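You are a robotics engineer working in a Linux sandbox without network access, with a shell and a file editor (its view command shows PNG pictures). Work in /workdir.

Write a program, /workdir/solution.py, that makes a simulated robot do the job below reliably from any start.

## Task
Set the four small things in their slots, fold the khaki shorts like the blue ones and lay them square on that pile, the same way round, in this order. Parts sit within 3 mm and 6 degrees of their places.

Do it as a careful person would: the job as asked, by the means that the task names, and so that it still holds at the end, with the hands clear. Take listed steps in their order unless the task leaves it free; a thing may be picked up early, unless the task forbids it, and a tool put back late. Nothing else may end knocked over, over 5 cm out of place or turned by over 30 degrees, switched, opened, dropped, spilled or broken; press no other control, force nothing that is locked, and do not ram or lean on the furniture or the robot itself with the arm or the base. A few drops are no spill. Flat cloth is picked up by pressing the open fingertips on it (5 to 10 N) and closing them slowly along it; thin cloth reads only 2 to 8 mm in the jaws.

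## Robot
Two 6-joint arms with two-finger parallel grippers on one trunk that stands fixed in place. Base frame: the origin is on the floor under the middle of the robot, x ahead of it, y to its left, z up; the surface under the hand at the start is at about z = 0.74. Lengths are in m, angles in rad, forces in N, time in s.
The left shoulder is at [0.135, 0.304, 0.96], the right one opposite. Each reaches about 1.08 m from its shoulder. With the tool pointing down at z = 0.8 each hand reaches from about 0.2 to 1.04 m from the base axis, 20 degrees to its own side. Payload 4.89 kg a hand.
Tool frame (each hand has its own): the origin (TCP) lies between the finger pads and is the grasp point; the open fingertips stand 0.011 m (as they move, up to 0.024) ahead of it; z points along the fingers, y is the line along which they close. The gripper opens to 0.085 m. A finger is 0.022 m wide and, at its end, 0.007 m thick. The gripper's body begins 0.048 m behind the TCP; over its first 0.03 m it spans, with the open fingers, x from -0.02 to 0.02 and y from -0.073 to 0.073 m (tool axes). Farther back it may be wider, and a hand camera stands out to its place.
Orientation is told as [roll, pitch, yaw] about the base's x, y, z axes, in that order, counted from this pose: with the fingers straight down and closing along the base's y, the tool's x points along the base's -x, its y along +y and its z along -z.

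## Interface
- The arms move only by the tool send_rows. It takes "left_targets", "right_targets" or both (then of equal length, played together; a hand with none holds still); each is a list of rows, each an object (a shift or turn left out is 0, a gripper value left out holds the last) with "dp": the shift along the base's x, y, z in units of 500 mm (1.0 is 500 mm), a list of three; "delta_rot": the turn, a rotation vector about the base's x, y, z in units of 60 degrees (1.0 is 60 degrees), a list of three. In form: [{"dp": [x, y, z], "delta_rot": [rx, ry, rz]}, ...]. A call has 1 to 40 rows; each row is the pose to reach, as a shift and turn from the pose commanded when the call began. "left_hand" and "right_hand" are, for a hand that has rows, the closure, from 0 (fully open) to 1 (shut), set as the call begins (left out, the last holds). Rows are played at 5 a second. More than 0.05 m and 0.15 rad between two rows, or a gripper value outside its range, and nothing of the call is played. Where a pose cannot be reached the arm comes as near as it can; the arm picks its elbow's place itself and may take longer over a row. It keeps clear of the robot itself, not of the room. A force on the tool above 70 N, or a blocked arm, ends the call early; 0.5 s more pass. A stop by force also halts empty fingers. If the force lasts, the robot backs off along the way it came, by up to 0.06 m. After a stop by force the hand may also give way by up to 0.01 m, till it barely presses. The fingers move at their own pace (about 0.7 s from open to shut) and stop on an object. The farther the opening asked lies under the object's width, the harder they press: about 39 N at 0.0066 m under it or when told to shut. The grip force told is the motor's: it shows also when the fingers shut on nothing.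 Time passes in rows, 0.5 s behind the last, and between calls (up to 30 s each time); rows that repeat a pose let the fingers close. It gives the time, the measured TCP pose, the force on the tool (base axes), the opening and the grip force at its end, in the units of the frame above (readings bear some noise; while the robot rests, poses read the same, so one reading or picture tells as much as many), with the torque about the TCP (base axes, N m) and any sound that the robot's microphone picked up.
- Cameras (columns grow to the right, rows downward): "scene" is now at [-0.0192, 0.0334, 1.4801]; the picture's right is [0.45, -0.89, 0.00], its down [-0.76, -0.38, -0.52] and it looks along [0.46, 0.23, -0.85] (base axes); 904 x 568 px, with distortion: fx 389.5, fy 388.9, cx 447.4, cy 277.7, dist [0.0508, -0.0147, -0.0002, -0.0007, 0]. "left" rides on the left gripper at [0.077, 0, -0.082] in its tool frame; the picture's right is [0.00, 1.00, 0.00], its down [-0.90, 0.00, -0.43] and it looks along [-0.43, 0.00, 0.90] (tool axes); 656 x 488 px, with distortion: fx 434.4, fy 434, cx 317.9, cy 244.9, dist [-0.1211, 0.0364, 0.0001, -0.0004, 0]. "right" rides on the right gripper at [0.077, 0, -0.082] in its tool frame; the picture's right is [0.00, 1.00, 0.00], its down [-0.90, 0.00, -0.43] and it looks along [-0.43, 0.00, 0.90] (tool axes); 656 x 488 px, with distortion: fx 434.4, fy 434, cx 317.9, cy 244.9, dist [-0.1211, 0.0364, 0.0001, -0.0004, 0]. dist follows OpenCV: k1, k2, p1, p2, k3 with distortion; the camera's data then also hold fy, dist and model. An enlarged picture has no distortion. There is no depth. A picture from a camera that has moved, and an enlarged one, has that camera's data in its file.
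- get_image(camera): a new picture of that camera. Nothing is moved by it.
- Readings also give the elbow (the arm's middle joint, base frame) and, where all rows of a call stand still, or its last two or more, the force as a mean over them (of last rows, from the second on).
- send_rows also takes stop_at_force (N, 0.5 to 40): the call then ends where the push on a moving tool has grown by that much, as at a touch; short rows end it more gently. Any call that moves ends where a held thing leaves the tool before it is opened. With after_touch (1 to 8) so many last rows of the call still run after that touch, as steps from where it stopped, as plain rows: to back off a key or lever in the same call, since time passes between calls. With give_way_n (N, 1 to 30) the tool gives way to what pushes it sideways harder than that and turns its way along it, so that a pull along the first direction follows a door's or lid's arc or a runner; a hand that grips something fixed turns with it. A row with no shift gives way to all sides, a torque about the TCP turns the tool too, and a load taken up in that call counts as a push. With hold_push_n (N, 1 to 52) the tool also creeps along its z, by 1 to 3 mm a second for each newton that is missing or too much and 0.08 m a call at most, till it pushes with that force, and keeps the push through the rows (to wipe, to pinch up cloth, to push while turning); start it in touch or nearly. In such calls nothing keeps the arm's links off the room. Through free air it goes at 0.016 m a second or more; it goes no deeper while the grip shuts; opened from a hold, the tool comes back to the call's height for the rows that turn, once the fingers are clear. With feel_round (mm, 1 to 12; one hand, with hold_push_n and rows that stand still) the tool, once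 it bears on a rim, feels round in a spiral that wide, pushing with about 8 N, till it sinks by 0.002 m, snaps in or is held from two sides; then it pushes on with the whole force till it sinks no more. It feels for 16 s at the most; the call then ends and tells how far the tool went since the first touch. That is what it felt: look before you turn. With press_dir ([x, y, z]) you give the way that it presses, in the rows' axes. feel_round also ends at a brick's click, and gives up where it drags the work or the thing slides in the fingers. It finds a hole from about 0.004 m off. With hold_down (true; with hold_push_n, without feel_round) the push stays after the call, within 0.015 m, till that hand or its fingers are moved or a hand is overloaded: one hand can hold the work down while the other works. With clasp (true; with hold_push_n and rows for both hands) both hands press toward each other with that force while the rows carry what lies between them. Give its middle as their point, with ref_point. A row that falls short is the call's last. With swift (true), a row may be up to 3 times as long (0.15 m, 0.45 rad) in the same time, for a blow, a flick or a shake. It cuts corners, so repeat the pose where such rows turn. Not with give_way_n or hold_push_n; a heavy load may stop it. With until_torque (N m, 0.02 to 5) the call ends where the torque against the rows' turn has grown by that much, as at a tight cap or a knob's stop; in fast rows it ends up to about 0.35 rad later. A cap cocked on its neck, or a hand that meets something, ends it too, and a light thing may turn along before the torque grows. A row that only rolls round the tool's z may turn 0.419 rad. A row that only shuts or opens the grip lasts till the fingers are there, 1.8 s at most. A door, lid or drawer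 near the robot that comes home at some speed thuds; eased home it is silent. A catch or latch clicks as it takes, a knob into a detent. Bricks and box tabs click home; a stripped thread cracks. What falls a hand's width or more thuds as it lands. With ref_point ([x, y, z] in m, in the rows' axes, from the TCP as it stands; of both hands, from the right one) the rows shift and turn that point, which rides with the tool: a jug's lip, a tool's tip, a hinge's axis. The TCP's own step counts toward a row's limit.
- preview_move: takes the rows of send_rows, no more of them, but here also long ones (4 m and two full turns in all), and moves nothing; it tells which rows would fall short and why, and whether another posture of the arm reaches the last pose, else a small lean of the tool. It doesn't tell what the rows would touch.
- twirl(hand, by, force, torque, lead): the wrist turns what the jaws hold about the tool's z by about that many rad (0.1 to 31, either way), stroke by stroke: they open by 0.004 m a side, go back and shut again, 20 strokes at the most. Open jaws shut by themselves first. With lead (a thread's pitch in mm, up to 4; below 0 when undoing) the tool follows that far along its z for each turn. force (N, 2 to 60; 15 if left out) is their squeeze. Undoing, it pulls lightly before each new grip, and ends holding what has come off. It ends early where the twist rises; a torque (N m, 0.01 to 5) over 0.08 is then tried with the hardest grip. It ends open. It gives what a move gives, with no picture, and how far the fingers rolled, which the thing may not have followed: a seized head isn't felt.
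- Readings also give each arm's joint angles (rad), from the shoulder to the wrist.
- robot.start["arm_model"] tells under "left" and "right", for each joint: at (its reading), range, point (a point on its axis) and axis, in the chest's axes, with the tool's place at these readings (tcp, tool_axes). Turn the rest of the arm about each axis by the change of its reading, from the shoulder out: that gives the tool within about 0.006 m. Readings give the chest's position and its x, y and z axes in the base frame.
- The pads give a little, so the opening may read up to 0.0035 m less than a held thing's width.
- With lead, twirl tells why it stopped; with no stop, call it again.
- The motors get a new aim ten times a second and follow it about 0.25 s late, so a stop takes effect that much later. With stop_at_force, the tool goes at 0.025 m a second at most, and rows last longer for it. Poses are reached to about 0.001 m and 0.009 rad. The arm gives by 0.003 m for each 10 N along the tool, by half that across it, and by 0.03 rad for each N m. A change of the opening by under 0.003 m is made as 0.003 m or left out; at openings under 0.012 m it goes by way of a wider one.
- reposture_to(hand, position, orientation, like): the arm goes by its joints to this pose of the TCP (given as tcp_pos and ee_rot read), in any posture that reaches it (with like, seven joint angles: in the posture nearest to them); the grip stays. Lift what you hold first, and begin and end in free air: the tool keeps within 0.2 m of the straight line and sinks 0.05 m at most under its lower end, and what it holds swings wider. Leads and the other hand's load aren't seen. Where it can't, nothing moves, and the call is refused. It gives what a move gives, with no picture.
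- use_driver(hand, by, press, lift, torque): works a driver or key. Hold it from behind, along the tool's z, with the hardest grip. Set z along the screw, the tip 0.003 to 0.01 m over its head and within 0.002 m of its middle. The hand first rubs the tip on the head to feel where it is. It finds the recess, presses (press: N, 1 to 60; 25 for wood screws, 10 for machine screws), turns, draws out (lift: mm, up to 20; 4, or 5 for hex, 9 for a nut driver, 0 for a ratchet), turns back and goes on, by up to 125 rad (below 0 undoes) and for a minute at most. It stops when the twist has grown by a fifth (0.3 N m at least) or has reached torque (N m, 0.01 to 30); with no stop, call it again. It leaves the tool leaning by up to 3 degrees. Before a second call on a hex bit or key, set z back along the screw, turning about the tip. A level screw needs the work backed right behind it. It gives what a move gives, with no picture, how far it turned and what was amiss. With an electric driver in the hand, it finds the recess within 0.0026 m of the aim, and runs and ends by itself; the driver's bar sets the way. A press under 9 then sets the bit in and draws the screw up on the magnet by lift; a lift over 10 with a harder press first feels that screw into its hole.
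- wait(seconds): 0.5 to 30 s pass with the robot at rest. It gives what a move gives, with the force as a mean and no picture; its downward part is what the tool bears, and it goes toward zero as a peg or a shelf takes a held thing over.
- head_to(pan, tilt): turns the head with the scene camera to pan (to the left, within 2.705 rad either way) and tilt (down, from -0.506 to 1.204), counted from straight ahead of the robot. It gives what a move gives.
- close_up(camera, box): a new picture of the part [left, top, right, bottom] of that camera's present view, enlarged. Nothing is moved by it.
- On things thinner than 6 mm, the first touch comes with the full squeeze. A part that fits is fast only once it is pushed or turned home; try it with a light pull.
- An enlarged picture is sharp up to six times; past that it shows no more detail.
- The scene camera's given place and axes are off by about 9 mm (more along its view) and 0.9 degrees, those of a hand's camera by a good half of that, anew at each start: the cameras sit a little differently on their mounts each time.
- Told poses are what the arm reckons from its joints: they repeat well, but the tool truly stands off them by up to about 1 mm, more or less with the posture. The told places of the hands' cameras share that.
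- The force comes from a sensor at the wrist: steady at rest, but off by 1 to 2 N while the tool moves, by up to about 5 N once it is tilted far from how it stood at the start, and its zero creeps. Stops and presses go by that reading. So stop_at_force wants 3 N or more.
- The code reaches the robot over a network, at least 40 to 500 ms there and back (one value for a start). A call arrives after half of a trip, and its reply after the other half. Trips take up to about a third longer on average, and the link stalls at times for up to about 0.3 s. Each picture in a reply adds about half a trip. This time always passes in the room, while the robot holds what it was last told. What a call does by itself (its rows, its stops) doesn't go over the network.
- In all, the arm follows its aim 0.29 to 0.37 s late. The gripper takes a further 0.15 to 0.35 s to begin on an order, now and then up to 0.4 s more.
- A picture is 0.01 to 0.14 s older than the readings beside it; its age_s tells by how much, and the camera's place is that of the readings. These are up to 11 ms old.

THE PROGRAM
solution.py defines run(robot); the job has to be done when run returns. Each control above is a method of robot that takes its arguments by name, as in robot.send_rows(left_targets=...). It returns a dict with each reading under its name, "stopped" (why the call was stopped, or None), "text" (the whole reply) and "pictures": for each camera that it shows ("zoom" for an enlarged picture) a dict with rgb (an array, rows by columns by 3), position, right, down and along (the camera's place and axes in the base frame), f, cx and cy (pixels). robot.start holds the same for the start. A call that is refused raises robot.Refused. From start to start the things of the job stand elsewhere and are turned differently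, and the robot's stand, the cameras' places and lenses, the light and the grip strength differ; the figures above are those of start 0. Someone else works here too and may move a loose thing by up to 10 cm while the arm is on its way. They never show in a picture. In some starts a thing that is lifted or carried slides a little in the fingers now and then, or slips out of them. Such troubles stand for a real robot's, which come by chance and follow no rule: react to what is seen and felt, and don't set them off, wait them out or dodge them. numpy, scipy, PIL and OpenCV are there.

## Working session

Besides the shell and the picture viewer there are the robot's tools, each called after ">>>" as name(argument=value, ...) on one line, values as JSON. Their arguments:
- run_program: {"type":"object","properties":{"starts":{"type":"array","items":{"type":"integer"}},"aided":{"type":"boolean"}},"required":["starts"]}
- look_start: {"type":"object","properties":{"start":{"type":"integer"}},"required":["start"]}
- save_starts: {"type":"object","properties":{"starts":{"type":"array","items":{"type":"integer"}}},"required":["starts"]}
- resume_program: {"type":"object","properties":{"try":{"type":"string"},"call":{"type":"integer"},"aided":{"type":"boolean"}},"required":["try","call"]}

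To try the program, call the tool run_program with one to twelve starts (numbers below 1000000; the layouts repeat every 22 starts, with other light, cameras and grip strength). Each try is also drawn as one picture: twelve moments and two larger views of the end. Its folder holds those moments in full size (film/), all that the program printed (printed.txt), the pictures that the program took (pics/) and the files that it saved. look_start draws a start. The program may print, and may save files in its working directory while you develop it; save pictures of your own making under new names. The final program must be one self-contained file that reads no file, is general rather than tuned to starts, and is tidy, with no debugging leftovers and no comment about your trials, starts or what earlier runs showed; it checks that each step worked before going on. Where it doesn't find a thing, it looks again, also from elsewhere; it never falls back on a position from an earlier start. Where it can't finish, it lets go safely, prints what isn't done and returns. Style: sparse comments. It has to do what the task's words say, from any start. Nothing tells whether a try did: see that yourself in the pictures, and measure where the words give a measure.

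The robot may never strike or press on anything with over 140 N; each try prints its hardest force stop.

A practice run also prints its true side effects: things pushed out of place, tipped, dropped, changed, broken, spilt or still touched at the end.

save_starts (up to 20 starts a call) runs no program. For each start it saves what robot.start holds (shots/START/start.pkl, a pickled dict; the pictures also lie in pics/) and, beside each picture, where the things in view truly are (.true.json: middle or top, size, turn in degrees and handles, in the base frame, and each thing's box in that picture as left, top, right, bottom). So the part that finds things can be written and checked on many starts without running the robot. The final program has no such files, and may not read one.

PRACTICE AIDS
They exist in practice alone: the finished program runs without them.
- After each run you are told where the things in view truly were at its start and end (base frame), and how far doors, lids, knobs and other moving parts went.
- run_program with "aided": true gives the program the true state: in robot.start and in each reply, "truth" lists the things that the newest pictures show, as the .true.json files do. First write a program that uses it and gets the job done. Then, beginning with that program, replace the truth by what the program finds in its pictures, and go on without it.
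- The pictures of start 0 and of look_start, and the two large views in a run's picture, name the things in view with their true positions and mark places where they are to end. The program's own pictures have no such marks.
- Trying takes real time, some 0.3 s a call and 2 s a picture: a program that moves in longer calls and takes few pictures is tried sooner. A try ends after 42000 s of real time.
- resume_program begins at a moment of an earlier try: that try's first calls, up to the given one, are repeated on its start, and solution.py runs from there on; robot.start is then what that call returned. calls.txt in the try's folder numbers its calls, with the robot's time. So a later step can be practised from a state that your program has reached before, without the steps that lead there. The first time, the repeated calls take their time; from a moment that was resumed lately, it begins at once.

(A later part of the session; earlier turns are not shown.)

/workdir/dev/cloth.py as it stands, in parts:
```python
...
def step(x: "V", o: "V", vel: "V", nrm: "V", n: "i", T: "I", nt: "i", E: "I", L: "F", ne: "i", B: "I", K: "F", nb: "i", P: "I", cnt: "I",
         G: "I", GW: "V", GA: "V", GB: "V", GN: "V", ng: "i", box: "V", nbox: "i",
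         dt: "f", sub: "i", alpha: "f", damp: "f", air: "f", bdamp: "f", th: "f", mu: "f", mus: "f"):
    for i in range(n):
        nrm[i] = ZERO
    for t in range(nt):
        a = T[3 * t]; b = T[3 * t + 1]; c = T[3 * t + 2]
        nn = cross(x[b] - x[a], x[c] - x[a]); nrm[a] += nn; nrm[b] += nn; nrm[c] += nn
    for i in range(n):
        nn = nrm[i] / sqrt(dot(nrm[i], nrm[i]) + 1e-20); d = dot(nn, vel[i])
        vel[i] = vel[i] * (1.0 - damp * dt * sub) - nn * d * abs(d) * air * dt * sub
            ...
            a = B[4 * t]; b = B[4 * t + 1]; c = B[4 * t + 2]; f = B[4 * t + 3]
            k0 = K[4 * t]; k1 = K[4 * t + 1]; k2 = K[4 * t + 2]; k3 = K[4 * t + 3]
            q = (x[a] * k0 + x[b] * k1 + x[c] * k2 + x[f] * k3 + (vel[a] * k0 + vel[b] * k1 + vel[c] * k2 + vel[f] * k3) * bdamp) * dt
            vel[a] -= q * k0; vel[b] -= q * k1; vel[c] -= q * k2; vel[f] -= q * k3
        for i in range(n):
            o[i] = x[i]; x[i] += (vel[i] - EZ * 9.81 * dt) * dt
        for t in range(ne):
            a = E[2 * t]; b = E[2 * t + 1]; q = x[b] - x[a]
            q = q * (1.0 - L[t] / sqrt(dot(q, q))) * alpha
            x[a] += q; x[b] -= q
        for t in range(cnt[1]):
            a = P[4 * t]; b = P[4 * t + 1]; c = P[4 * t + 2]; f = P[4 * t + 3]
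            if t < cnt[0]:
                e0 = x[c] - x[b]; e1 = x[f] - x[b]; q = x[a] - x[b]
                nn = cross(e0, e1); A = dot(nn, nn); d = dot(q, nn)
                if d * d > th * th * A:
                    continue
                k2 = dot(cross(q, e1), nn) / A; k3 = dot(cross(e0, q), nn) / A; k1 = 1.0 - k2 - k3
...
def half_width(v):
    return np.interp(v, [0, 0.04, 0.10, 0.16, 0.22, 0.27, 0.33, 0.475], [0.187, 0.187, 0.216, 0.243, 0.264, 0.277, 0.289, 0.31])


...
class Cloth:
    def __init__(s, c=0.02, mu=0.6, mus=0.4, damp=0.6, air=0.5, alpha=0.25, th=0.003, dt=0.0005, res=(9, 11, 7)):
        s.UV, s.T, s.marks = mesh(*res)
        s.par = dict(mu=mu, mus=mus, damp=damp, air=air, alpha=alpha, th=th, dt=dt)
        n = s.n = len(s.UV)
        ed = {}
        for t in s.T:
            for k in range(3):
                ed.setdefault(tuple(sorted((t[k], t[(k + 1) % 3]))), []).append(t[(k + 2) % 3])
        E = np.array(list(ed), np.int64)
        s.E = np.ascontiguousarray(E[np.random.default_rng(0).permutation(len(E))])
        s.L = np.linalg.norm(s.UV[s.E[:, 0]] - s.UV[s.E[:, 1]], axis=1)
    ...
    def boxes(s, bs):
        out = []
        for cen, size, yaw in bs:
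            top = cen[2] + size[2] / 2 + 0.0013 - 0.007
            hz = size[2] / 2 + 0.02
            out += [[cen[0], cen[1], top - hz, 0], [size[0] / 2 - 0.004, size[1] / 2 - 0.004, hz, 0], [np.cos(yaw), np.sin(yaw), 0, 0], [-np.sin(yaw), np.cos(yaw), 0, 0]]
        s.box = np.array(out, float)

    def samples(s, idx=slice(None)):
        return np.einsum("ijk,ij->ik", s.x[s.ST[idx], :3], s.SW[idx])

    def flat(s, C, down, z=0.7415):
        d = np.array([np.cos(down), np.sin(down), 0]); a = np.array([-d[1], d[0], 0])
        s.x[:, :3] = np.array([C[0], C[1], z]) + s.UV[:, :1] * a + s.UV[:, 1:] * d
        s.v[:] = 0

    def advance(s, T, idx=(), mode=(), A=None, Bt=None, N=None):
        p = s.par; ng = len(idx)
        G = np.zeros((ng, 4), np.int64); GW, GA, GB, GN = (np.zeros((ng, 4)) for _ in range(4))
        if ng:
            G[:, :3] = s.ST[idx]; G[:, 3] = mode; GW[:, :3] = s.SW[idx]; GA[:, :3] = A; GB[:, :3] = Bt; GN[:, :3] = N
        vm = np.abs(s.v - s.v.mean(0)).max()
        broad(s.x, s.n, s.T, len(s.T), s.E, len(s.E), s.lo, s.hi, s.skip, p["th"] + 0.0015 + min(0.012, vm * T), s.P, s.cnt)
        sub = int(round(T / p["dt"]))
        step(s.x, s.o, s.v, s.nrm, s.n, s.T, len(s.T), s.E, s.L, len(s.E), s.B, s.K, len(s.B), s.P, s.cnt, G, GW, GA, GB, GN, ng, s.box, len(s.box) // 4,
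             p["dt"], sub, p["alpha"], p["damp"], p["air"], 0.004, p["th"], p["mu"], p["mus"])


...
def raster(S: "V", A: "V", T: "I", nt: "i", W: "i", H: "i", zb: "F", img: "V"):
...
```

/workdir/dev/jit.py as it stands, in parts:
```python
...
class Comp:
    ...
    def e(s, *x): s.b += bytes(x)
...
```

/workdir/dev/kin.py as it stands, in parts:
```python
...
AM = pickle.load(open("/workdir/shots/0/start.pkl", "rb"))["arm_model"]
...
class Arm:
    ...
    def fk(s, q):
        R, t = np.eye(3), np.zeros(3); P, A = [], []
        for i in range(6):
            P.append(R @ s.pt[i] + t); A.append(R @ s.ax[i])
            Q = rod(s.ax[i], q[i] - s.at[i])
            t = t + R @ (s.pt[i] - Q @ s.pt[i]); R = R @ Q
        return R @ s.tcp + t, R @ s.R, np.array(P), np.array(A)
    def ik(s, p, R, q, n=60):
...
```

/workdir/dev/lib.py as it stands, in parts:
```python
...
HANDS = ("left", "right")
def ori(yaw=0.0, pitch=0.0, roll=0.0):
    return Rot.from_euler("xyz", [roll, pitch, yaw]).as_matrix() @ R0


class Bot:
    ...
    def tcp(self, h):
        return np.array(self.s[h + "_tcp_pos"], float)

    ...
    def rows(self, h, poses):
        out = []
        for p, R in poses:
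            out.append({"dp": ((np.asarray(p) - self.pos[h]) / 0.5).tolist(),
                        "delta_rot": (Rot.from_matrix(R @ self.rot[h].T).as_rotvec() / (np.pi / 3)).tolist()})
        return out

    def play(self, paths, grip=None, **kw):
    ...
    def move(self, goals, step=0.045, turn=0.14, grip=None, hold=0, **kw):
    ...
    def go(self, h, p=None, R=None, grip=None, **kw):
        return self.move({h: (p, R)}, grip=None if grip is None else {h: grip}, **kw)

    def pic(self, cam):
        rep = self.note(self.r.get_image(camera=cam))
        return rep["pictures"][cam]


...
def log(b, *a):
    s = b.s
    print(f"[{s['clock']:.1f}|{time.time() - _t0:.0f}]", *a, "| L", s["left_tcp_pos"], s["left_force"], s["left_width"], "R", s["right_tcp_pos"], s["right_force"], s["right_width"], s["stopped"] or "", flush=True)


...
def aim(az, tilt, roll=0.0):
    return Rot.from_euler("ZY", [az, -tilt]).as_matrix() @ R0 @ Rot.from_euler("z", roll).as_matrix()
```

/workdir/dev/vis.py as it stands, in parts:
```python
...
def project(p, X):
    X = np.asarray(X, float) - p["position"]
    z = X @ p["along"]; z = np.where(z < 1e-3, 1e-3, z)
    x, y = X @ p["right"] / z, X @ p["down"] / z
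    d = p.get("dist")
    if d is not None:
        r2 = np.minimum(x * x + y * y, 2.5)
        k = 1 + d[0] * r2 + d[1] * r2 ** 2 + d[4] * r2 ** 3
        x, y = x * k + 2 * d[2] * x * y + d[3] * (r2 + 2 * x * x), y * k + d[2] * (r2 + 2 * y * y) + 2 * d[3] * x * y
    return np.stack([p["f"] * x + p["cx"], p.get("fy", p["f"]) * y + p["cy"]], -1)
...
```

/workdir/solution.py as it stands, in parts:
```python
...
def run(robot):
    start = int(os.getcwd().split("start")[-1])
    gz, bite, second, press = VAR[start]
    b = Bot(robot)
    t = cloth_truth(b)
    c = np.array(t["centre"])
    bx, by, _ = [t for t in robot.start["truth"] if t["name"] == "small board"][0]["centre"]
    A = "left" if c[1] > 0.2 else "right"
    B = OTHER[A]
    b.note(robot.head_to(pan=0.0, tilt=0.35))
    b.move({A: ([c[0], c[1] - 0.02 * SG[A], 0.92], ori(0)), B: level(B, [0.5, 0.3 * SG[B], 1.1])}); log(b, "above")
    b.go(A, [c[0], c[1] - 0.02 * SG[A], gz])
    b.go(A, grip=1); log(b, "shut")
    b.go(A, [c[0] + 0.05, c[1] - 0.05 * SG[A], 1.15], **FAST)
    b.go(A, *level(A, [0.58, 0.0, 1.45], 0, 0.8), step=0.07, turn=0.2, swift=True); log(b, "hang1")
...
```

View /workdir/pics/m.png

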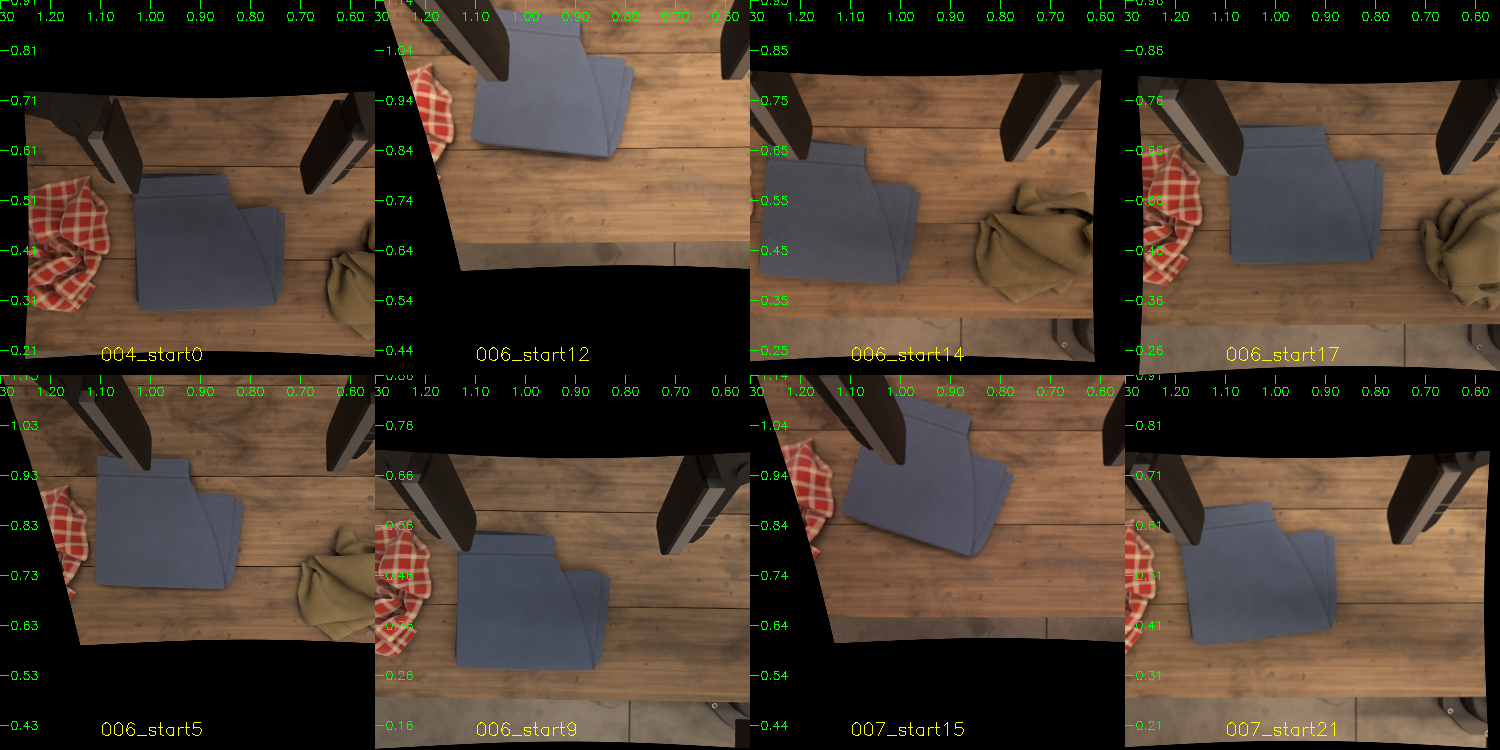

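```bash
cd /workdir
cat > dev/sim.py <<'E'
"""Stand-in robot on the surrogate cloth (same API subset as the real one)."""
import copy, pickle, time
import numpy as np, cv2
from scipy.spatial.transform import Rotation as Rot
from cloth import Cloth, raster, half_width
from kin import Arm, AM
R0 = np.diag([-1.0, 1.0, -1.0]); HANDS = ("left", "right"); DT = 0.01
BOARD = {0: (.395, .03), 1: (.495, .03), 2: (.395, .13), 3: (.445, .18), 4: (.795, .13), 5: (.745, .08), 6: (.495, .08), 7: (.445, .08), 8: (.445, .08), 9: (.395, .13), 10: (.495, .13),
         11: (.445, .08), 12: (.845, .08), 13: (.395, .13), 14: (.495, .23), 15: (.845, .08), 16: (.745, .08), 17: (.495, .08), 18: (.495, .13), 19: (.445, .08), 20: (.445, .08), 21: (.445, .18)}
PILE = {0: (.431, .881, 1), 12: (.97, .942, -7), 14: (.524, 1.12, -4), 17: (.571, .939, 0), 5: (.837, .964, -2), 9: (.409, .985, -2), 15: (.94, .935, -18), 21: (.52, 1.03, 6)}
HEAPR = (4, 9, 12, 15, 16, 19, 21)
ARMS = {h: Arm(h) for h in HANDS}
tipz = lambda w: np.interp(w, [0, 0.02, 0.043, 0.06, 0.085], [0.024, 0.024, 0.0225, 0.0195, 0.011])


class Refused(Exception):
    pass


class Hand:
    def __init__(s, h):
        s.h = h; s.q = ARMS[h].at.copy(); s.p, s.R = ARMS[h].fk(s.q)[:2]
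        s.cp, s.cR = s.p.copy(), s.R.copy(); s.w = s.wt = 0.085; s.wait = 0
        s.idx = np.zeros(0, int); s.loc = np.zeros((0, 3)); s.mid = s.idx; s.tip = {}; s.held = False; s.fz = 0.0

    def tips(s):
        return np.array([s.p + s.R @ [x, sg * (s.w / 2 + t), tipz(s.w)] for sg in (-1, 1) for x in (-0.011, 0.011) for t in (0, 0.007)])


class Sim:
    Refused = Refused

    def __init__(s, layout=0, seed=0, reach=True, layers="all", **par):
        s.rng = np.random.default_rng(seed); s.c = Cloth(**par); s.t = 0.0; s.reach = reach; s.layers = layers
        s.H = {h: Hand(h) for h in HANDS}; s.head = (0.4, 1.0); s.lat = 0.25; s.short = []; s.film = None; s.mark = 0
        s.place(layout)

    def place(s, layout):
        bx, by = s.board = BOARD[layout]; s.layout = layout
        px, py, a = PILE.get(layout) or (bx + s.rng.uniform(.01, .12), by + s.rng.uniform(.85, .89), s.rng.uniform(-15, 8))
        s.pile = (px, py, np.radians(a)); c, n = np.cos(s.pile[2]), np.sin(s.pile[2])
        L = lambda x, y: (px + c * x - n * y, py + n * x + c * y)
        s.B = [((bx - .185 + .4, by + .57, .72), (.8, 2.0, .04), 0), ((bx, by, .746), (.29, .22, .012), 0), ((bx + .078, by, .7595), (.124, .19, .015), 0),
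               ((*L(-.035, 0), .756), (.202, .305, .032), s.pile[2]), ((*L(0, .055), .756), (.272, .195, .032), s.pile[2])]
        s.c.boxes(s.B)

    def floor(s, P):
        z = np.zeros(len(P))
        for cen, size, yaw in s.B:
            d = P[:, :2] - cen[:2]; u = d @ [np.cos(yaw), np.sin(yaw)]; v = d @ [-np.sin(yaw), np.cos(yaw)]
            z = np.where((abs(u) < size[0] / 2) & (abs(v) < size[1] / 2), np.maximum(z, cen[2] + size[2] / 2), z)
        return z

    def gap(s, H):
        T = H.tips(); g = T[:, 2] - s.floor(T)
        if g.min() < 0.03:
            X = s.c.samples()
            for k in (0, 1):
                m = T[4 * k:4 * k + 4].mean(0); near = np.flatnonzero((np.linalg.norm(X[:, :2] - m[:2], axis=1) < 0.007) & (X[:, 2] < m[2] + 0.012))
                g[4 * k:4 * k + 4] -= 0.0028 * s.count(near)
        return g.min()

    def count(s, idx):
        U = s.c.SUV[idx]; n = 0
        while len(U):
            U = U[np.linalg.norm(U - U[0], axis=1) > 0.035]; n += 1
        return n

    def step(s, goal=None, press=()):
        I, M, A, B, N = [], [], [], [], []
        X = None
        for h, H in s.H.items():
            p0, Q0, w0 = H.p, H.R, H.w
            if goal and h in goal:
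                H.p, H.R = goal[h]
            H.wait -= DT
            if H.wait <= 0 and abs(H.w - H.wt) > 1e-6 and not (H.held and H.wt < H.w):
                H.w = H.w + np.clip(H.wt - H.w, -1, 1) * min(1, (0.06 if h in press else 0.12) * DT / abs(H.wt - H.w))
            if h in press and H.w != w0:
                dz = (tipz(w0) - tipz(H.w)) * H.R[:, 2]; H.p = H.p + dz; H.off = H.off + dz
            if H.w > w0 and H.held:
                H.held = False; H.idx = H.idx[:0]; H.tip = {}
            if H.w < w0 or (H.w > w0 and h in press):
                X = s.c.samples() if X is None else X
                S = (X - p0) @ Q0; zt = tipz(w0); T = H.tips(); low = (T[:, 2] - s.floor(T)).reshape(2, 4).min(1) < 0.016
                col = (abs(S[:, 0]) < 0.012) & (S[:, 2] > zt - 0.04)
                for k, sg in enumerate((-1, 1)):
                    if h in press and low[k] and sg not in H.tip:
                        j = np.flatnonzero(col & (abs(sg * S[:, 1] - w0 / 2 - 0.003) < 0.006) & (S[:, 2] < zt + 0.014))
                        if len(j) and s.layers == "top":
                            top = j[S[j, 2].argmin()]; j = j[np.linalg.norm(s.c.SUV[j] - s.c.SUV[top], axis=1) < 0.03]
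                        if len(j):
                            H.tip[sg] = (j, S[j] - [0, sg * w0 / 2, zt])
                for sg, (j, loc) in H.tip.items():
                    I.append(j); M.append(np.full(len(j), 2)); N.append(np.zeros((len(j), 3)))
                    A.append(p0 + (loc + [0, sg * w0 / 2, zt]) @ Q0.T); B.append(H.p + (loc + [0, sg * H.w / 2, tipz(H.w)]) @ H.R.T)
                if H.w < w0:
                    mid = np.flatnonzero(col & (abs(S[:, 1]) < w0 / 2 + 0.001) & (S[:, 2] < zt + (0.001 if not H.tip else -0.002)))
                    if H.tip and w0 > 0.02:
                        V = (s.c.x[:, :3] - p0) @ Q0; k = (abs(V[:, 0]) < 0.03) & (abs(V[:, 1]) < w0 / 2 - 0.008) & (abs(V[:, 2] - zt) < 0.02)
                        s.c.v[k, 2] += 0.12
                    for sg in (-1, 1):
                        j = mid[sg * S[mid, 1] > w0 / 2 - 0.005]
                        I.append(j); M.append(np.full(len(j), 1)); N.append(np.tile(-sg * H.R[:, 1], (len(j), 1)))
                        P = S[j].copy(); P[:, 1] = sg * max(0, w0 / 2 - 0.0013); A.append(p0 + P @ Q0.T); P[:, 1] = sg * max(0, H.w / 2 - 0.0013); B.append(H.p + P @ H.R.T)
                    if len(mid) >= 3 and H.w <= 0.003 * s.count(mid) * (2 if len(H.tip) == 2 else 1) + 0.001:
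                        if len(H.tip) == 2 and len(mid) < 8:
                            mid = np.r_[mid, H.tip[-1][0], H.tip[1][0]]
                        j = s.rng.permutation(mid)[:40]; H.idx, H.loc, H.held, H.tip = j, S[j] + (p0 - H.p) @ Q0, True, {}
            else:
                H.tip = {}
            if H.held:
                I.append(H.idx); M.append(np.zeros(len(H.idx), int)); N.append(np.zeros((len(H.idx), 3)))
                A.append(p0 + H.loc @ Q0.T); B.append(H.p + H.loc @ H.R.T)
        if I and sum(map(len, I)):
            s.calm = 0; s.c.advance(DT, np.concatenate(I), np.concatenate(M), np.vstack(A), np.vstack(B), np.vstack(N))
        elif getattr(s, "calm", 0) < 40:
            s.c.advance(DT); s.calm = getattr(s, "calm", 0) + 1 if np.abs(s.c.v).max() < 0.03 else 0
            s.free = getattr(s, "free", 0) + 1
            if s.free > 200: s.calm = 40
        if I: s.free = 0
        s.t += DT
        if s.film is not None and s.t >= s.mark and s.calm < 40:
            s.mark = s.t + s.every; s.film.append((s.t, s.c.x.copy(), {h: (H.p, H.R, H.w) for h, H in s.H.items()}))

    def idle(s, T):
        for _ in range(int(round(T / DT))):
            s.step()

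    def send_rows(s, left_targets=None, right_targets=None, left_hand=None, right_hand=None, swift=False, stop_at_force=None, hold_push_n=None, **kw):
        path = {}
        for h, rows in (("left", left_targets), ("right", right_targets)):
            if rows:
                if len(rows) > 40: raise Refused("too many rows")
                H = s.H[h]; P = [H.cp] + [H.cp + 0.5 * np.array(r.get("dp", [0, 0, 0])) for r in rows]
                Q = [H.cR] + [Rot.from_rotvec(np.array(r.get("delta_rot", [0, 0, 0])) * np.pi / 3).as_matrix() @ H.cR for r in rows]
                for i in range(len(rows)):
                    rv = Rot.from_matrix(Q[i].T @ Q[i + 1]).as_rotvec(); k = 3 if swift else 1
                    if np.linalg.norm(P[i + 1] - P[i]) > 0.05 * k + 1e-9 or np.linalg.norm(rv) > max(0.15 * k, 0.419 * (np.hypot(rv[0], rv[1]) < 1e-3)) + 1e-9:
                        raise Refused(f"row {i} too long {np.linalg.norm(P[i + 1] - P[i]):.3f} {np.linalg.norm(rv):.3f}")
                path[h] = [P, Q]
        for h, (P, Q) in path.items():
            H = s.H[h]; H.cp, H.cR = P[-1], Q[-1]; P[0], Q[0] = H.p, H.R
            if s.reach:
                for i in range(1, len(P)):
                    H.q, e = ARMS[h].ik(P[i], Q[i], H.q, 25)
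                    if e > 0.002:
                        s.short.append((round(s.t, 1), h, np.round(P[i], 3).tolist(), round(e, 3))); P[i], Q[i] = ARMS[h].fk(H.q)[:2]
        s.idle(s.lat / 2)
        n = len(next(iter(path.values()))[0]) - 1
        dur = np.full(n, 0.2)
        if stop_at_force:
            dur = np.maximum(0.2, np.max([np.linalg.norm(np.diff(P, axis=0), axis=1) for P, Q in path.values()], 0) / 0.025)
        tk = np.r_[0, np.cumsum(dur)]; ts = np.arange(1, int(round((tk[-1] + 0.5) / DT)) + 1) * DT
        tr = {}
        for h, (P, Q) in path.items():
            H = s.H[h]; g = left_hand if h == "left" else right_hand
            if g is not None:
                H.wt = 0.085 * (1 - g); H.wait = 0.25
            V = np.c_[np.array(P), np.array([Rot.from_matrix(q @ Q[0].T).as_rotvec() for q in Q])]
            Y = np.mean([np.stack([np.interp(ts - d, tk, V[:, k]) for k in range(6)], 1) for d in np.linspace(0.2, 0.45, 11)], 0)
            tr[h] = (Y[:, :3], Rot.from_rotvec(Y[:, 3:]).as_matrix() @ Q[0]); H.off = np.zeros(3)
        stopped = None; press = []; i = 0
        if hold_push_n:
            for h in path:
                H = s.H[h]; g = s.gap(H)
                if g < 0.05:
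                    H.off = H.R[:, 2] * g / -H.R[2, 2]; press.append(h); H.fz = hold_push_n
        else:
            for h in path: s.H[h].fz = 0.0
        while i < len(ts) or any(abs(s.H[h].w - s.H[h].wt) > 1e-6 and not (s.H[h].held and s.H[h].wt < s.H[h].w) for h in path):
            k = min(i, len(ts) - 1)
            s.step({h: (P[k] + s.H[h].off * min(1, (i + 1) / 15), Q[k]) for h, (P, Q) in tr.items()}, press); i += 1
            if stop_at_force and i % 3 == 0:
                hit = [h for h in path if s.gap(s.H[h]) < 0 and tr[h][0][-1][2] < tr[h][0][0][2]]
                if hit:
                    stopped = f"stopped in row 1 ({hit[0]} hand): the force on the tool changed by as much as was asked"
                    s.H[hit[0]].fz = stop_at_force
                    for h in path: s.H[h].cp, s.H[h].cR = s.H[h].p, s.H[h].R
                    s.idle(0.5); break
        for h in press:
            s.H[h].cp = s.H[h].p
        for h in path:
            if not press and s.gap(s.H[h]) < -0.006: s.short.append((round(s.t, 1), h, "RAM", round(s.gap(s.H[h]), 3)))
        s.idle(s.lat / 2)
        return s.reply(stopped)

    def wait(s, seconds):
        s.idle(seconds + s.lat); return s.reply()

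    def head_to(s, pan, tilt):
        s.head = (pan, tilt); s.idle(1.3); return s.reply()

    def truth(s):
        m = s.c.marks; x = s.c.x[:, :3]
        return [dict(name="khaki work shorts", centre=x.mean(0).round(3).tolist(), top_z=round(x[:, 2].max(), 3), own_corners=x[[m["H0"], m["H1"], m["W1"], m["W0"]]].round(3).tolist(), neck=x[m["C"]].round(3).tolist()),
                dict(name="small board", centre=[*s.board, .746]), dict(name="pile of blue shorts", centre=[*s.pile[:2], .756], yaw=np.degrees(s.pile[2]) - 90)]

    def reply(s, stopped=None):
        r = dict(stopped=stopped, text="", clock=round(s.t, 1), pictures={}, truth=s.truth(), arm_model=AM)
        r["head pan, tilt"] = list(s.head); r["chest position"] = [0, 0, .96]; r["chest axes"] = np.eye(3).tolist()
        for h, H in s.H.items():
            r.update({h + "_tcp_pos": H.p.round(4).tolist(), h + "_ee_rot": Rot.from_matrix(H.R @ R0).as_euler("xyz").round(4).tolist(), h + "_force": [0, 0, H.fz], h + "_torque": [0, 0, 0],
                      h + "_width": round(H.w, 4), h + "_gripper_force": 39.0 * (H.wt < 0.003), h + "_joint angles": np.insert(H.q, 2, 0).tolist()})
        return r

    @property
    def start(s):
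        return s.reply()

    def camera(s, cam):
        if cam == "scene":
            R = Rot.from_euler("ZY", s.head).as_matrix()
            return dict(position=np.array([-0.05, 0, 1.44]) + R @ [0.03, 0, 0.125], right=-R[:, 1], down=-R[:, 2], along=R[:, 0], f=389.5, fy=389.5, cx=447.4, cy=277.7, dist=np.zeros(5), size=(904, 568))
        H = s.H[cam]; n = lambda v: H.R @ v / np.linalg.norm(v)
        return dict(position=H.p + H.R @ [0.077, 0, -0.082], right=H.R[:, 1], down=n([-.9, 0, -.43]), along=n([-.43, 0, .9]), f=434.4, fy=434.4, cx=317.9, cy=244.9, dist=np.zeros(5), size=(656, 488))

    def get_image(s, camera):
        s.idle(s.lat * 0.6); p = s.camera(camera); p["rgb"] = s.render(p); s.idle(s.lat * 0.6)
        r = s.reply(); r["pictures"] = {camera: p}
        return r

    def render(s, cam, x=None, hands=None, tint=False):
        W, Hh = cam["size"]; zb = np.zeros((Hh, W)); img = np.zeros((Hh, W, 4)); Rc = np.array([cam["right"], cam["down"], cam["along"]])
        def draw(X, A, T):
            V = (X - cam["position"]) @ Rc.T; z = V[:, 2]; S = np.zeros((len(X), 4)); iz = np.where(z > 0.02, 1 / np.maximum(z, 0.02), -1)
            S[:, 0] = cam["f"] * V[:, 0] * iz + cam["cx"]; S[:, 1] = cam["f"] * V[:, 1] * iz + cam["cy"]; S[:, 2] = iz
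            raster(S, np.ascontiguousarray(A, float), np.ascontiguousarray(T, np.int64), len(T), W, Hh, zb, img)
        cube = np.array([[i, j, k] for i in (-.5, .5) for j in (-.5, .5) for k in (-.5, .5)])
        F = np.array([[1, 3, 7, 5], [0, 1, 3, 2], [4, 5, 7, 6], [0, 1, 5, 4], [2, 3, 7, 6], [0, 2, 6, 4]])
        TQ = np.array([[4 * f, 4 * f + a, 4 * f + a + 1] for f in range(6) for a in (1, 2)])
        def box(cen, size, R, col):
            draw((cen + (cube * size) @ R.T)[F.ravel()], np.c_[np.outer(np.repeat([1, .6, .6, .7, .7, .5], 4), col), np.zeros(24)], TQ)
        for k, ((cen, size, yaw), col) in enumerate(zip(s.B, [(150, 105, 72), (205, 160, 100), (135, 80, 45), (85, 88, 110), (85, 88, 110)])):
            R = Rot.from_euler("z", yaw).as_matrix()
            if k == 0:
                for i in range(4):
                    for j in range(8): box(np.array(cen) + [(i - 1.5) * .2, (j - 3.5) * .25, 0], np.array([.2, .25, .04]), R, col)
            else: box(np.array(cen), np.array(size), R, col)
        for h, (p, R, w) in (hands or {h: (H.p, H.R, H.w) for h, H in s.H.items()}).items():
            for sg in (-1, 1): box(p + R @ [0, sg * (w / 2 + .0035), tipz(w) - .025], np.array([.022, .007, .05]), R, (35, 30, 28))
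            if np.linalg.norm(p - cam["position"]) > .13: box(p + R @ [0, 0, -.09], np.array([.05, .08, .085]), R, (45, 40, 38))
        X = (s.c.x if x is None else x)[:, :3]; T = s.c.T; fn = np.cross(X[T[:, 1]] - X[T[:, 0]], X[T[:, 2]] - X[T[:, 0]]); N = np.zeros_like(X)
        for k in range(3): np.add.at(N, T[:, k], fn)
        N /= np.linalg.norm(N, axis=1)[:, None] + 1e-12
        Lg = np.array([-.45, .35, .82]); side = np.sign(((cam["position"] - X) * N).sum(1))
        draw(X, np.c_[s.c.UV, side * (.55 + .5 * np.maximum(0, (N * side[:, None]) @ Lg)), np.ones(len(X))], T)
        m = img[..., 3] > .5; out = img[..., :3].copy(); out[zb == 0] = (110, 90, 75)
        u, v, sh = img[m, 0], img[m, 1], img[m, 2]
        col = np.tile([150., 125, 72], (len(u), 1))
        if tint:
            col[u < 0] = (120, 150, 80); col[v < .04] += (60, 10, 0); col[v > .455] += (0, 20, 80)
            edge = (half_width(v) - abs(u) < .003) | (v < .003) | (v > .472) | ((v > .295) & (abs(u) - (v - .295) * .472 < .003)); col[edge] = 20
        col[(abs(v - .04) < .001) | ((abs(u) < .001) & (v > .04))] *= .8
        out[m] = col * np.maximum(abs(sh), .5)[:, None]
        if tint:
            d = 1 / np.maximum(zb, 1e-3); out *= np.clip(1 - 60 * (d - cv2.GaussianBlur(d, (0, 0), 2)).clip(0, .01), 0, 1)[..., None]
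        return out.clip(0, 255).astype(np.uint8)

    def view(s, at=None, az=np.pi, el=np.pi / 2 - 1e-3, span=0.8, size=320, x=None, hands=None, label=""):
        X = (s.c.x if x is None else x)[:, :3]
        at = (X.min(0) + X.max(0)) / 2 if at is None else np.array(at)
        d = np.array([np.cos(az) * np.cos(el), np.sin(az) * np.cos(el), np.sin(el)]); r = np.cross(-d, [0, 0, 1]); r /= np.linalg.norm(r)
        im = s.render(dict(position=at + 3 * d, right=r, down=np.cross(-d, r), along=-d, f=3 * size / span, cx=size / 2, cy=size / 2, size=(size, size)), x, hands, True)
        cv2.putText(im, label, (3, 13), 0, .42, (255, 255, 255)); return im

    def record(s, every=0.5):
        s.film = []; s.every = every; s.mark = 0; s.calm = 0

    def frames(s, n=12, **kw):
        return [s.view(x=x, hands=hd, label=f"{t:.1f}", **kw) for t, x, hd in (s.film[int(i)] for i in np.linspace(0, len(s.film) - 1, min(n, len(s.film))))]

    def attach(s, h, uv, R, r=0.016, p=None):
        H = s.H[h]; X = s.c.samples(); j = np.flatnonzero(np.min([np.linalg.norm(s.c.SUV - a, axis=1) for a in np.atleast_2d(uv)], 0) < r)
        H.p = H.cp = X[j].mean(0) if p is None else np.array(p, float); H.R = H.cR = R; H.idx, H.loc, H.held, H.w, H.wt = j, (X[j] - H.p) @ R, True, 0.004, 0.0
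        if s.reach:
            for k in range(3): H.q, _ = ARMS[h].ik(H.p, R, H.q)

    def copy(s):
        return copy.deepcopy(s)


def sheet(ims, cols, path="/workdir/pics/m.png"):
    ims = list(ims) + [ims[0] * 0] * (-len(ims) % cols)
    cv2.imwrite(path, np.vstack([np.hstack(ims[i:i + cols]) for i in range(0, len(ims), cols)])[..., ::-1])
E
cat > dev/x1.py <<'E'
from sim import *
from lib import *
import sys
ims=[]
for c,damp in ((0.012,.6),(0.02,.6),(0.03,.6)):
    t0=time.time()
    s=Sim(0,reach=False,c=c,damp=damp); s.c.flat((0.9,0.45),np.pi)
    s.attach("left",(-.295,.465),ori(0)); s.attach("right",(.295,.465),ori(0))
    b=Bot(s); L=.63; yc=.45
    def both(x,z,tilt,**kw): b.move({h:([x,yc+sg*L/2,z],ori(0,1.57-tilt)) for h,sg in (("left",1),("right",-1))},**kw)
    L=.59
    both(.8,1.3,0.0); s.idle(2)
    ims+= [s.view(el=.2,label=f"c{c} hang {1.3-s.c.x[:,2].min():.3f}")]
    drop=1.3-s.c.x[:,2].min()
    both(.8,.74+drop-.03,.2); both(.8-drop-.04,.80,.9)
    b.move({h:(None,None) for h in HANDS},grip={h:0 for h in HANDS})
    b.move({"left": ([0.55, yc + 0.1, 1.25], ori(0, 0.3)), "right": ([0.45, 0.0, 1.15], ori(0.8))})
    ims+=[s.view(span=.9)]
    C=np.array(s.truth()[0]["own_corners"]); k=int(C[:,0].argmax()); u=(np.array(s.truth()[0]["centre"])-C[k])[:2]; u/=np.linalg.norm(u); p=C[k][:2]+.045*u
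    yaw=(np.arctan2(u[1],u[0])+np.pi/2)%np.pi-np.pi/2
    b.go("left",[*p,.785],ori(yaw),grip=0); b.go("left",[*p,.745],stop_at_force=4); log(b,"touch")
    b.go("left",grip=1,hold=5,hold_push_n=6); log(b,"pinch"); ims+=[s.view([*p,.75],el=.5,az=yaw+3.14,span=.25)]
    b.go("left",[*p,.95]); ims+=[s.view(el=.6)]; ims+=[cv2.resize(b.pic("scene")["rgb"],(320,320))]
    print(s.t,time.time()-t0,s.short)
sheet(ims,5)
E
cd dev && python3 x1.py
```

```text
[20.6|2] touch | L [0.7091, 0.5989, 0.7534] [0, 0, 4] 0.085 R [0.45, 0.0, 1.15] [0, 0, 0.0] 0.085 stopped in row 1 (left hand): the force on the tool changed by as much as was asked
[22.5|3] pinch | L [0.7091, 0.5989, 0.7665] [0, 0, 6] 0.025 R [0.45, 0.0, 1.15] [0, 0, 0.0] 0.085 
24.57000000000104 3.365166187286377 []
[20.5|6] touch | L [0.6116, 0.6003, 0.7564] [0, 0, 4] 0.085 R [0.45, 0.0, 1.15] [0, 0, 0.0] 0.085 stopped in row 1 (left hand): the force on the tool changed by as much as was asked
[22.4|6] pinch | L [0.6116, 0.6003, 0.7688] [0, 0, 6] 0.0322 R [0.45, 0.0, 1.15] [0, 0, 0.0] 0.085 
24.450000000001022 3.4506046772003174 []
[20.5|10] touch | L [0.6127, 0.6002, 0.7564] [0, 0, 4] 0.085 R [0.45, 0.0, 1.15] [0, 0, 0.0] 0.085 stopped in row 1 (left hand): the force on the tool changed by as much as was asked
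[22.4|10] pinch | L [0.6127, 0.6002, 0.7693] [0, 0, 6] 0.0244 R [0.45, 0.0, 1.15] [0, 0, 0.0] 0.085 
24.450000000001022 3.578390121459961 []
```

View /workdir/pics/m.png

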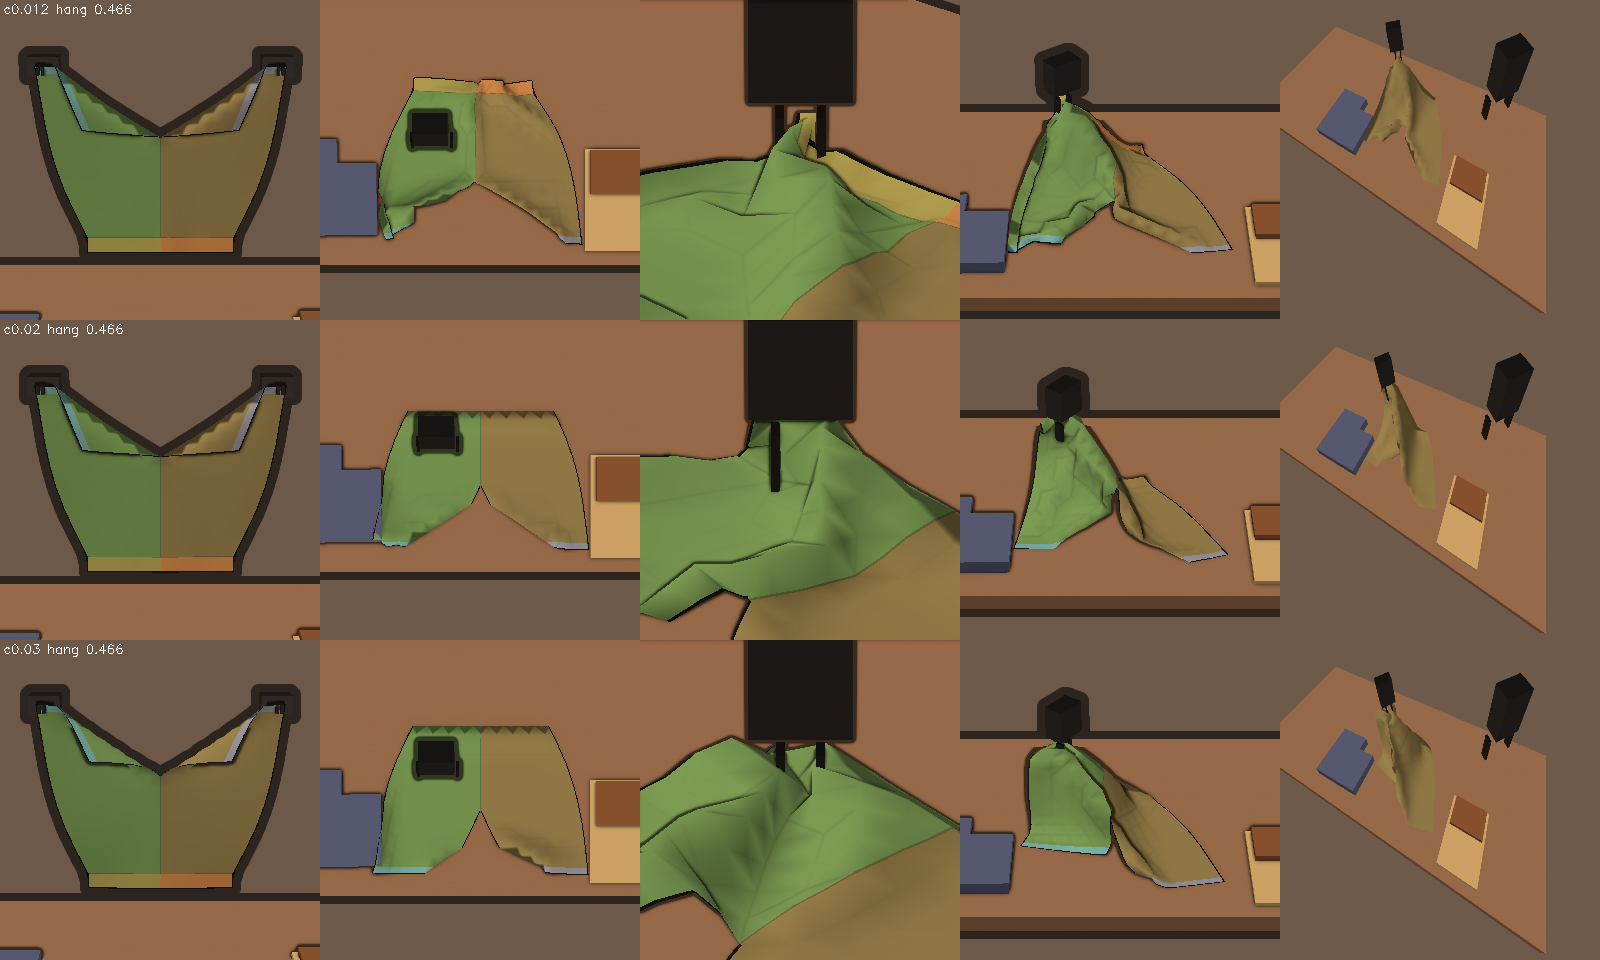

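```bash
cd /workdir/dev; python3 - <<'E'
import re
s=open('sim.py').read()
s=s.replace("if len(mid) >= 3 and H.w <= 0.003 * s.count(mid) * (2 if len(H.tip) == 2 else 1) + 0.001:","if H.w <= 0.009 and len(mid) + sum(len(t[0]) for t in H.tip.values()) >= 3:")
s=s.replace("""                        if len(H.tip) == 2 and len(mid) < 8:
                            mid = np.r_[mid, H.tip[-1][0], H.tip[1][0]]""","""                        if len(mid) < 8:
                            mid = np.concatenate([mid] + [t[0] for t in H.tip.values()])""")
open('sim.py','w').write(s)
s=open('cloth.py').read()
s=s.replace("""            q = q * (1.0 - L[t] / sqrt(dot(q, q))) * alpha
""","""            d = 1.0 - L[t] / sqrt(dot(q, q))
            q = q * max(d, d * comp) * alpha
""").replace('mu: "f", mus: "f"):','mu: "f", mus: "f", comp: "f"):').replace('p["mu"], p["mus"])','p["mu"], p["mus"], p["comp"])').replace("res=(9, 11, 7)):","res=(9, 11, 7), comp=1.0):").replace("th=th, dt=dt)","th=th, dt=dt, comp=comp)")
open('cloth.py','w').write(s)
E
cat > xs.py <<'E'
from sim import *
from lib import *
import sys, os
from multiprocessing import Pool
VC = 0.275
def ideal(UV):
    u, v = UV.T
    return np.c_[np.abs(v - VC) - 0.136, 0.1525 - np.abs(u) * 0.985]
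def rot2(a): return np.array([[np.cos(a), -np.sin(a)], [np.sin(a), np.cos(a)]])
def doubled(s, C, down, z=0.7415):
    u, v = s.c.UV.T; d = np.array([np.cos(down), np.sin(down)]); a = np.array([-d[1], d[0]])
    s.c.x[:, :2] = np.array(C) + np.abs(u)[:, None] * a + v[:, None] * d
    s.c.x[:, 2] = z + 0.004 + 0.004 * np.sign(u); s.c.v[:] = 0; s.calm = 0; s.idle(1)
def pack(s, cen, yaw, z=0.7415):
    u, v = s.c.UV.T; k = np.sign(np.round(0.2704 - v, 3))
    P = np.c_[np.abs(v - 0.2704) - 0.136, 0.1525 - np.abs(u)]
    s.c.x[:, :2] = np.array(cen) + P @ rot2(yaw).T
    s.c.x[:, 2] = z + 0.013 + k * (0.008 + 0.004 * np.sign(u)); s.c.x[k == 0, :2] -= np.outer(0.004 * np.sign(u[k == 0]), rot2(yaw)[:, 0])
    s.c.v[:] = 0; s.calm = 0; s.idle(1)
def score(s):
    P = ideal(s.c.UV); X = s.c.x[:, :2]; p, x = P - P.mean(0), X - X.mean(0)
    a = np.arctan2((p[:, 0] * x[:, 1] - p[:, 1] * x[:, 0]).sum(), (p * x).sum()); e = np.linalg.norm(x - p @ rot2(a).T, axis=1)
    cen = X.mean(0) - rot2(a) @ P.mean(0)
    return dict(rms=np.sqrt((e ** 2).mean()), max=e.max(), yaw=a - s.pile[2], off=(cen - s.pile[:2]) @ rot2(s.pile[2]), top=s.c.x[:, 2].max())
def txt(d): return f"rms{d['rms']*1e3:.0f} max{d['max']*1e3:.0f} y{np.degrees(d['yaw']):.0f} o{d['off'][0]*1e3:.0f},{d['off'][1]*1e3:.0f} t{d['top']:.3f}"
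PARS = [dict(c=.015, comp=1), dict(c=.02, comp=.03, mu=.9, mus=.6), dict(c=.028, comp=.1, mu=.5, mus=.3), dict(c=.015, comp=.02, mu=.7, mus=.7)]
def away(b, h="left"):
    b.go(h, grip=0.5); b.go(h, b.pos[h] - 0.06 * b.rot[h][:, 2] + [0, 0, .03]); b.go(h, b.pos[h] + [-.2, -.3, .3], step=.12, swift=True)
def par(f, jobs, cols):
    with Pool(2) as p: R = p.map(f, jobs, 1)
    sheet([im for r in R for im in r], cols)
E
cat > x2.py <<'E'
from xs import *
def f(job):
    P,kind=job
    s=Sim(17,reach=False,**P); px,py,_=s.pile; pack(s,(.6,.5),0); ims=[s.view(span=.5,size=260,label=txt(score(s)))]
    s.attach("left",[(u,.27) for u in (-.135,.135)],aim(0,1.2,1.57),r=.02); b=Bot(s); p=b.pos["left"].copy()
    R={"down":aim(0,0,1.57),"flat":aim(0,1.2,1.57)}[kind] if kind=="flat" else Rot.from_euler("y",1.3).as_matrix()@aim(0,1.2,1.57)
    b.go("left",p+[.15,0,.33],R,step=.03); b.go("left",[px+.15,py+.017,1.08],step=.03); s.idle(1)
    ims+=[s.view(el=.1,span=.5,size=260),s.view(el=.1,az=-1.57,span=.5,size=260)]
    s.record(.1)
    b.play({"left":[(np.array([px+.17-.29*k/20,py+.017,1.06-.275*k/20]),R if kind=="flat" else Rot.from_euler("y",1.3*(1-k/20)).as_matrix()@aim(0,1.2,1.57)) for k in range(21)]})
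    ims+=s.frames(4,el=.7,az=-2.2,span=.5,size=260)[1:3]
    away(b); ims+=[s.view(span=.5,size=260,label=txt(score(s)))]
    return ims
par(f,[(P,k) for k in ("flat","down") for P in PARS[:3]],6)
E
time python3 x2.py
```

```text
real	0m16.629s
user	0m31.926s
sys	0m0.112s
```

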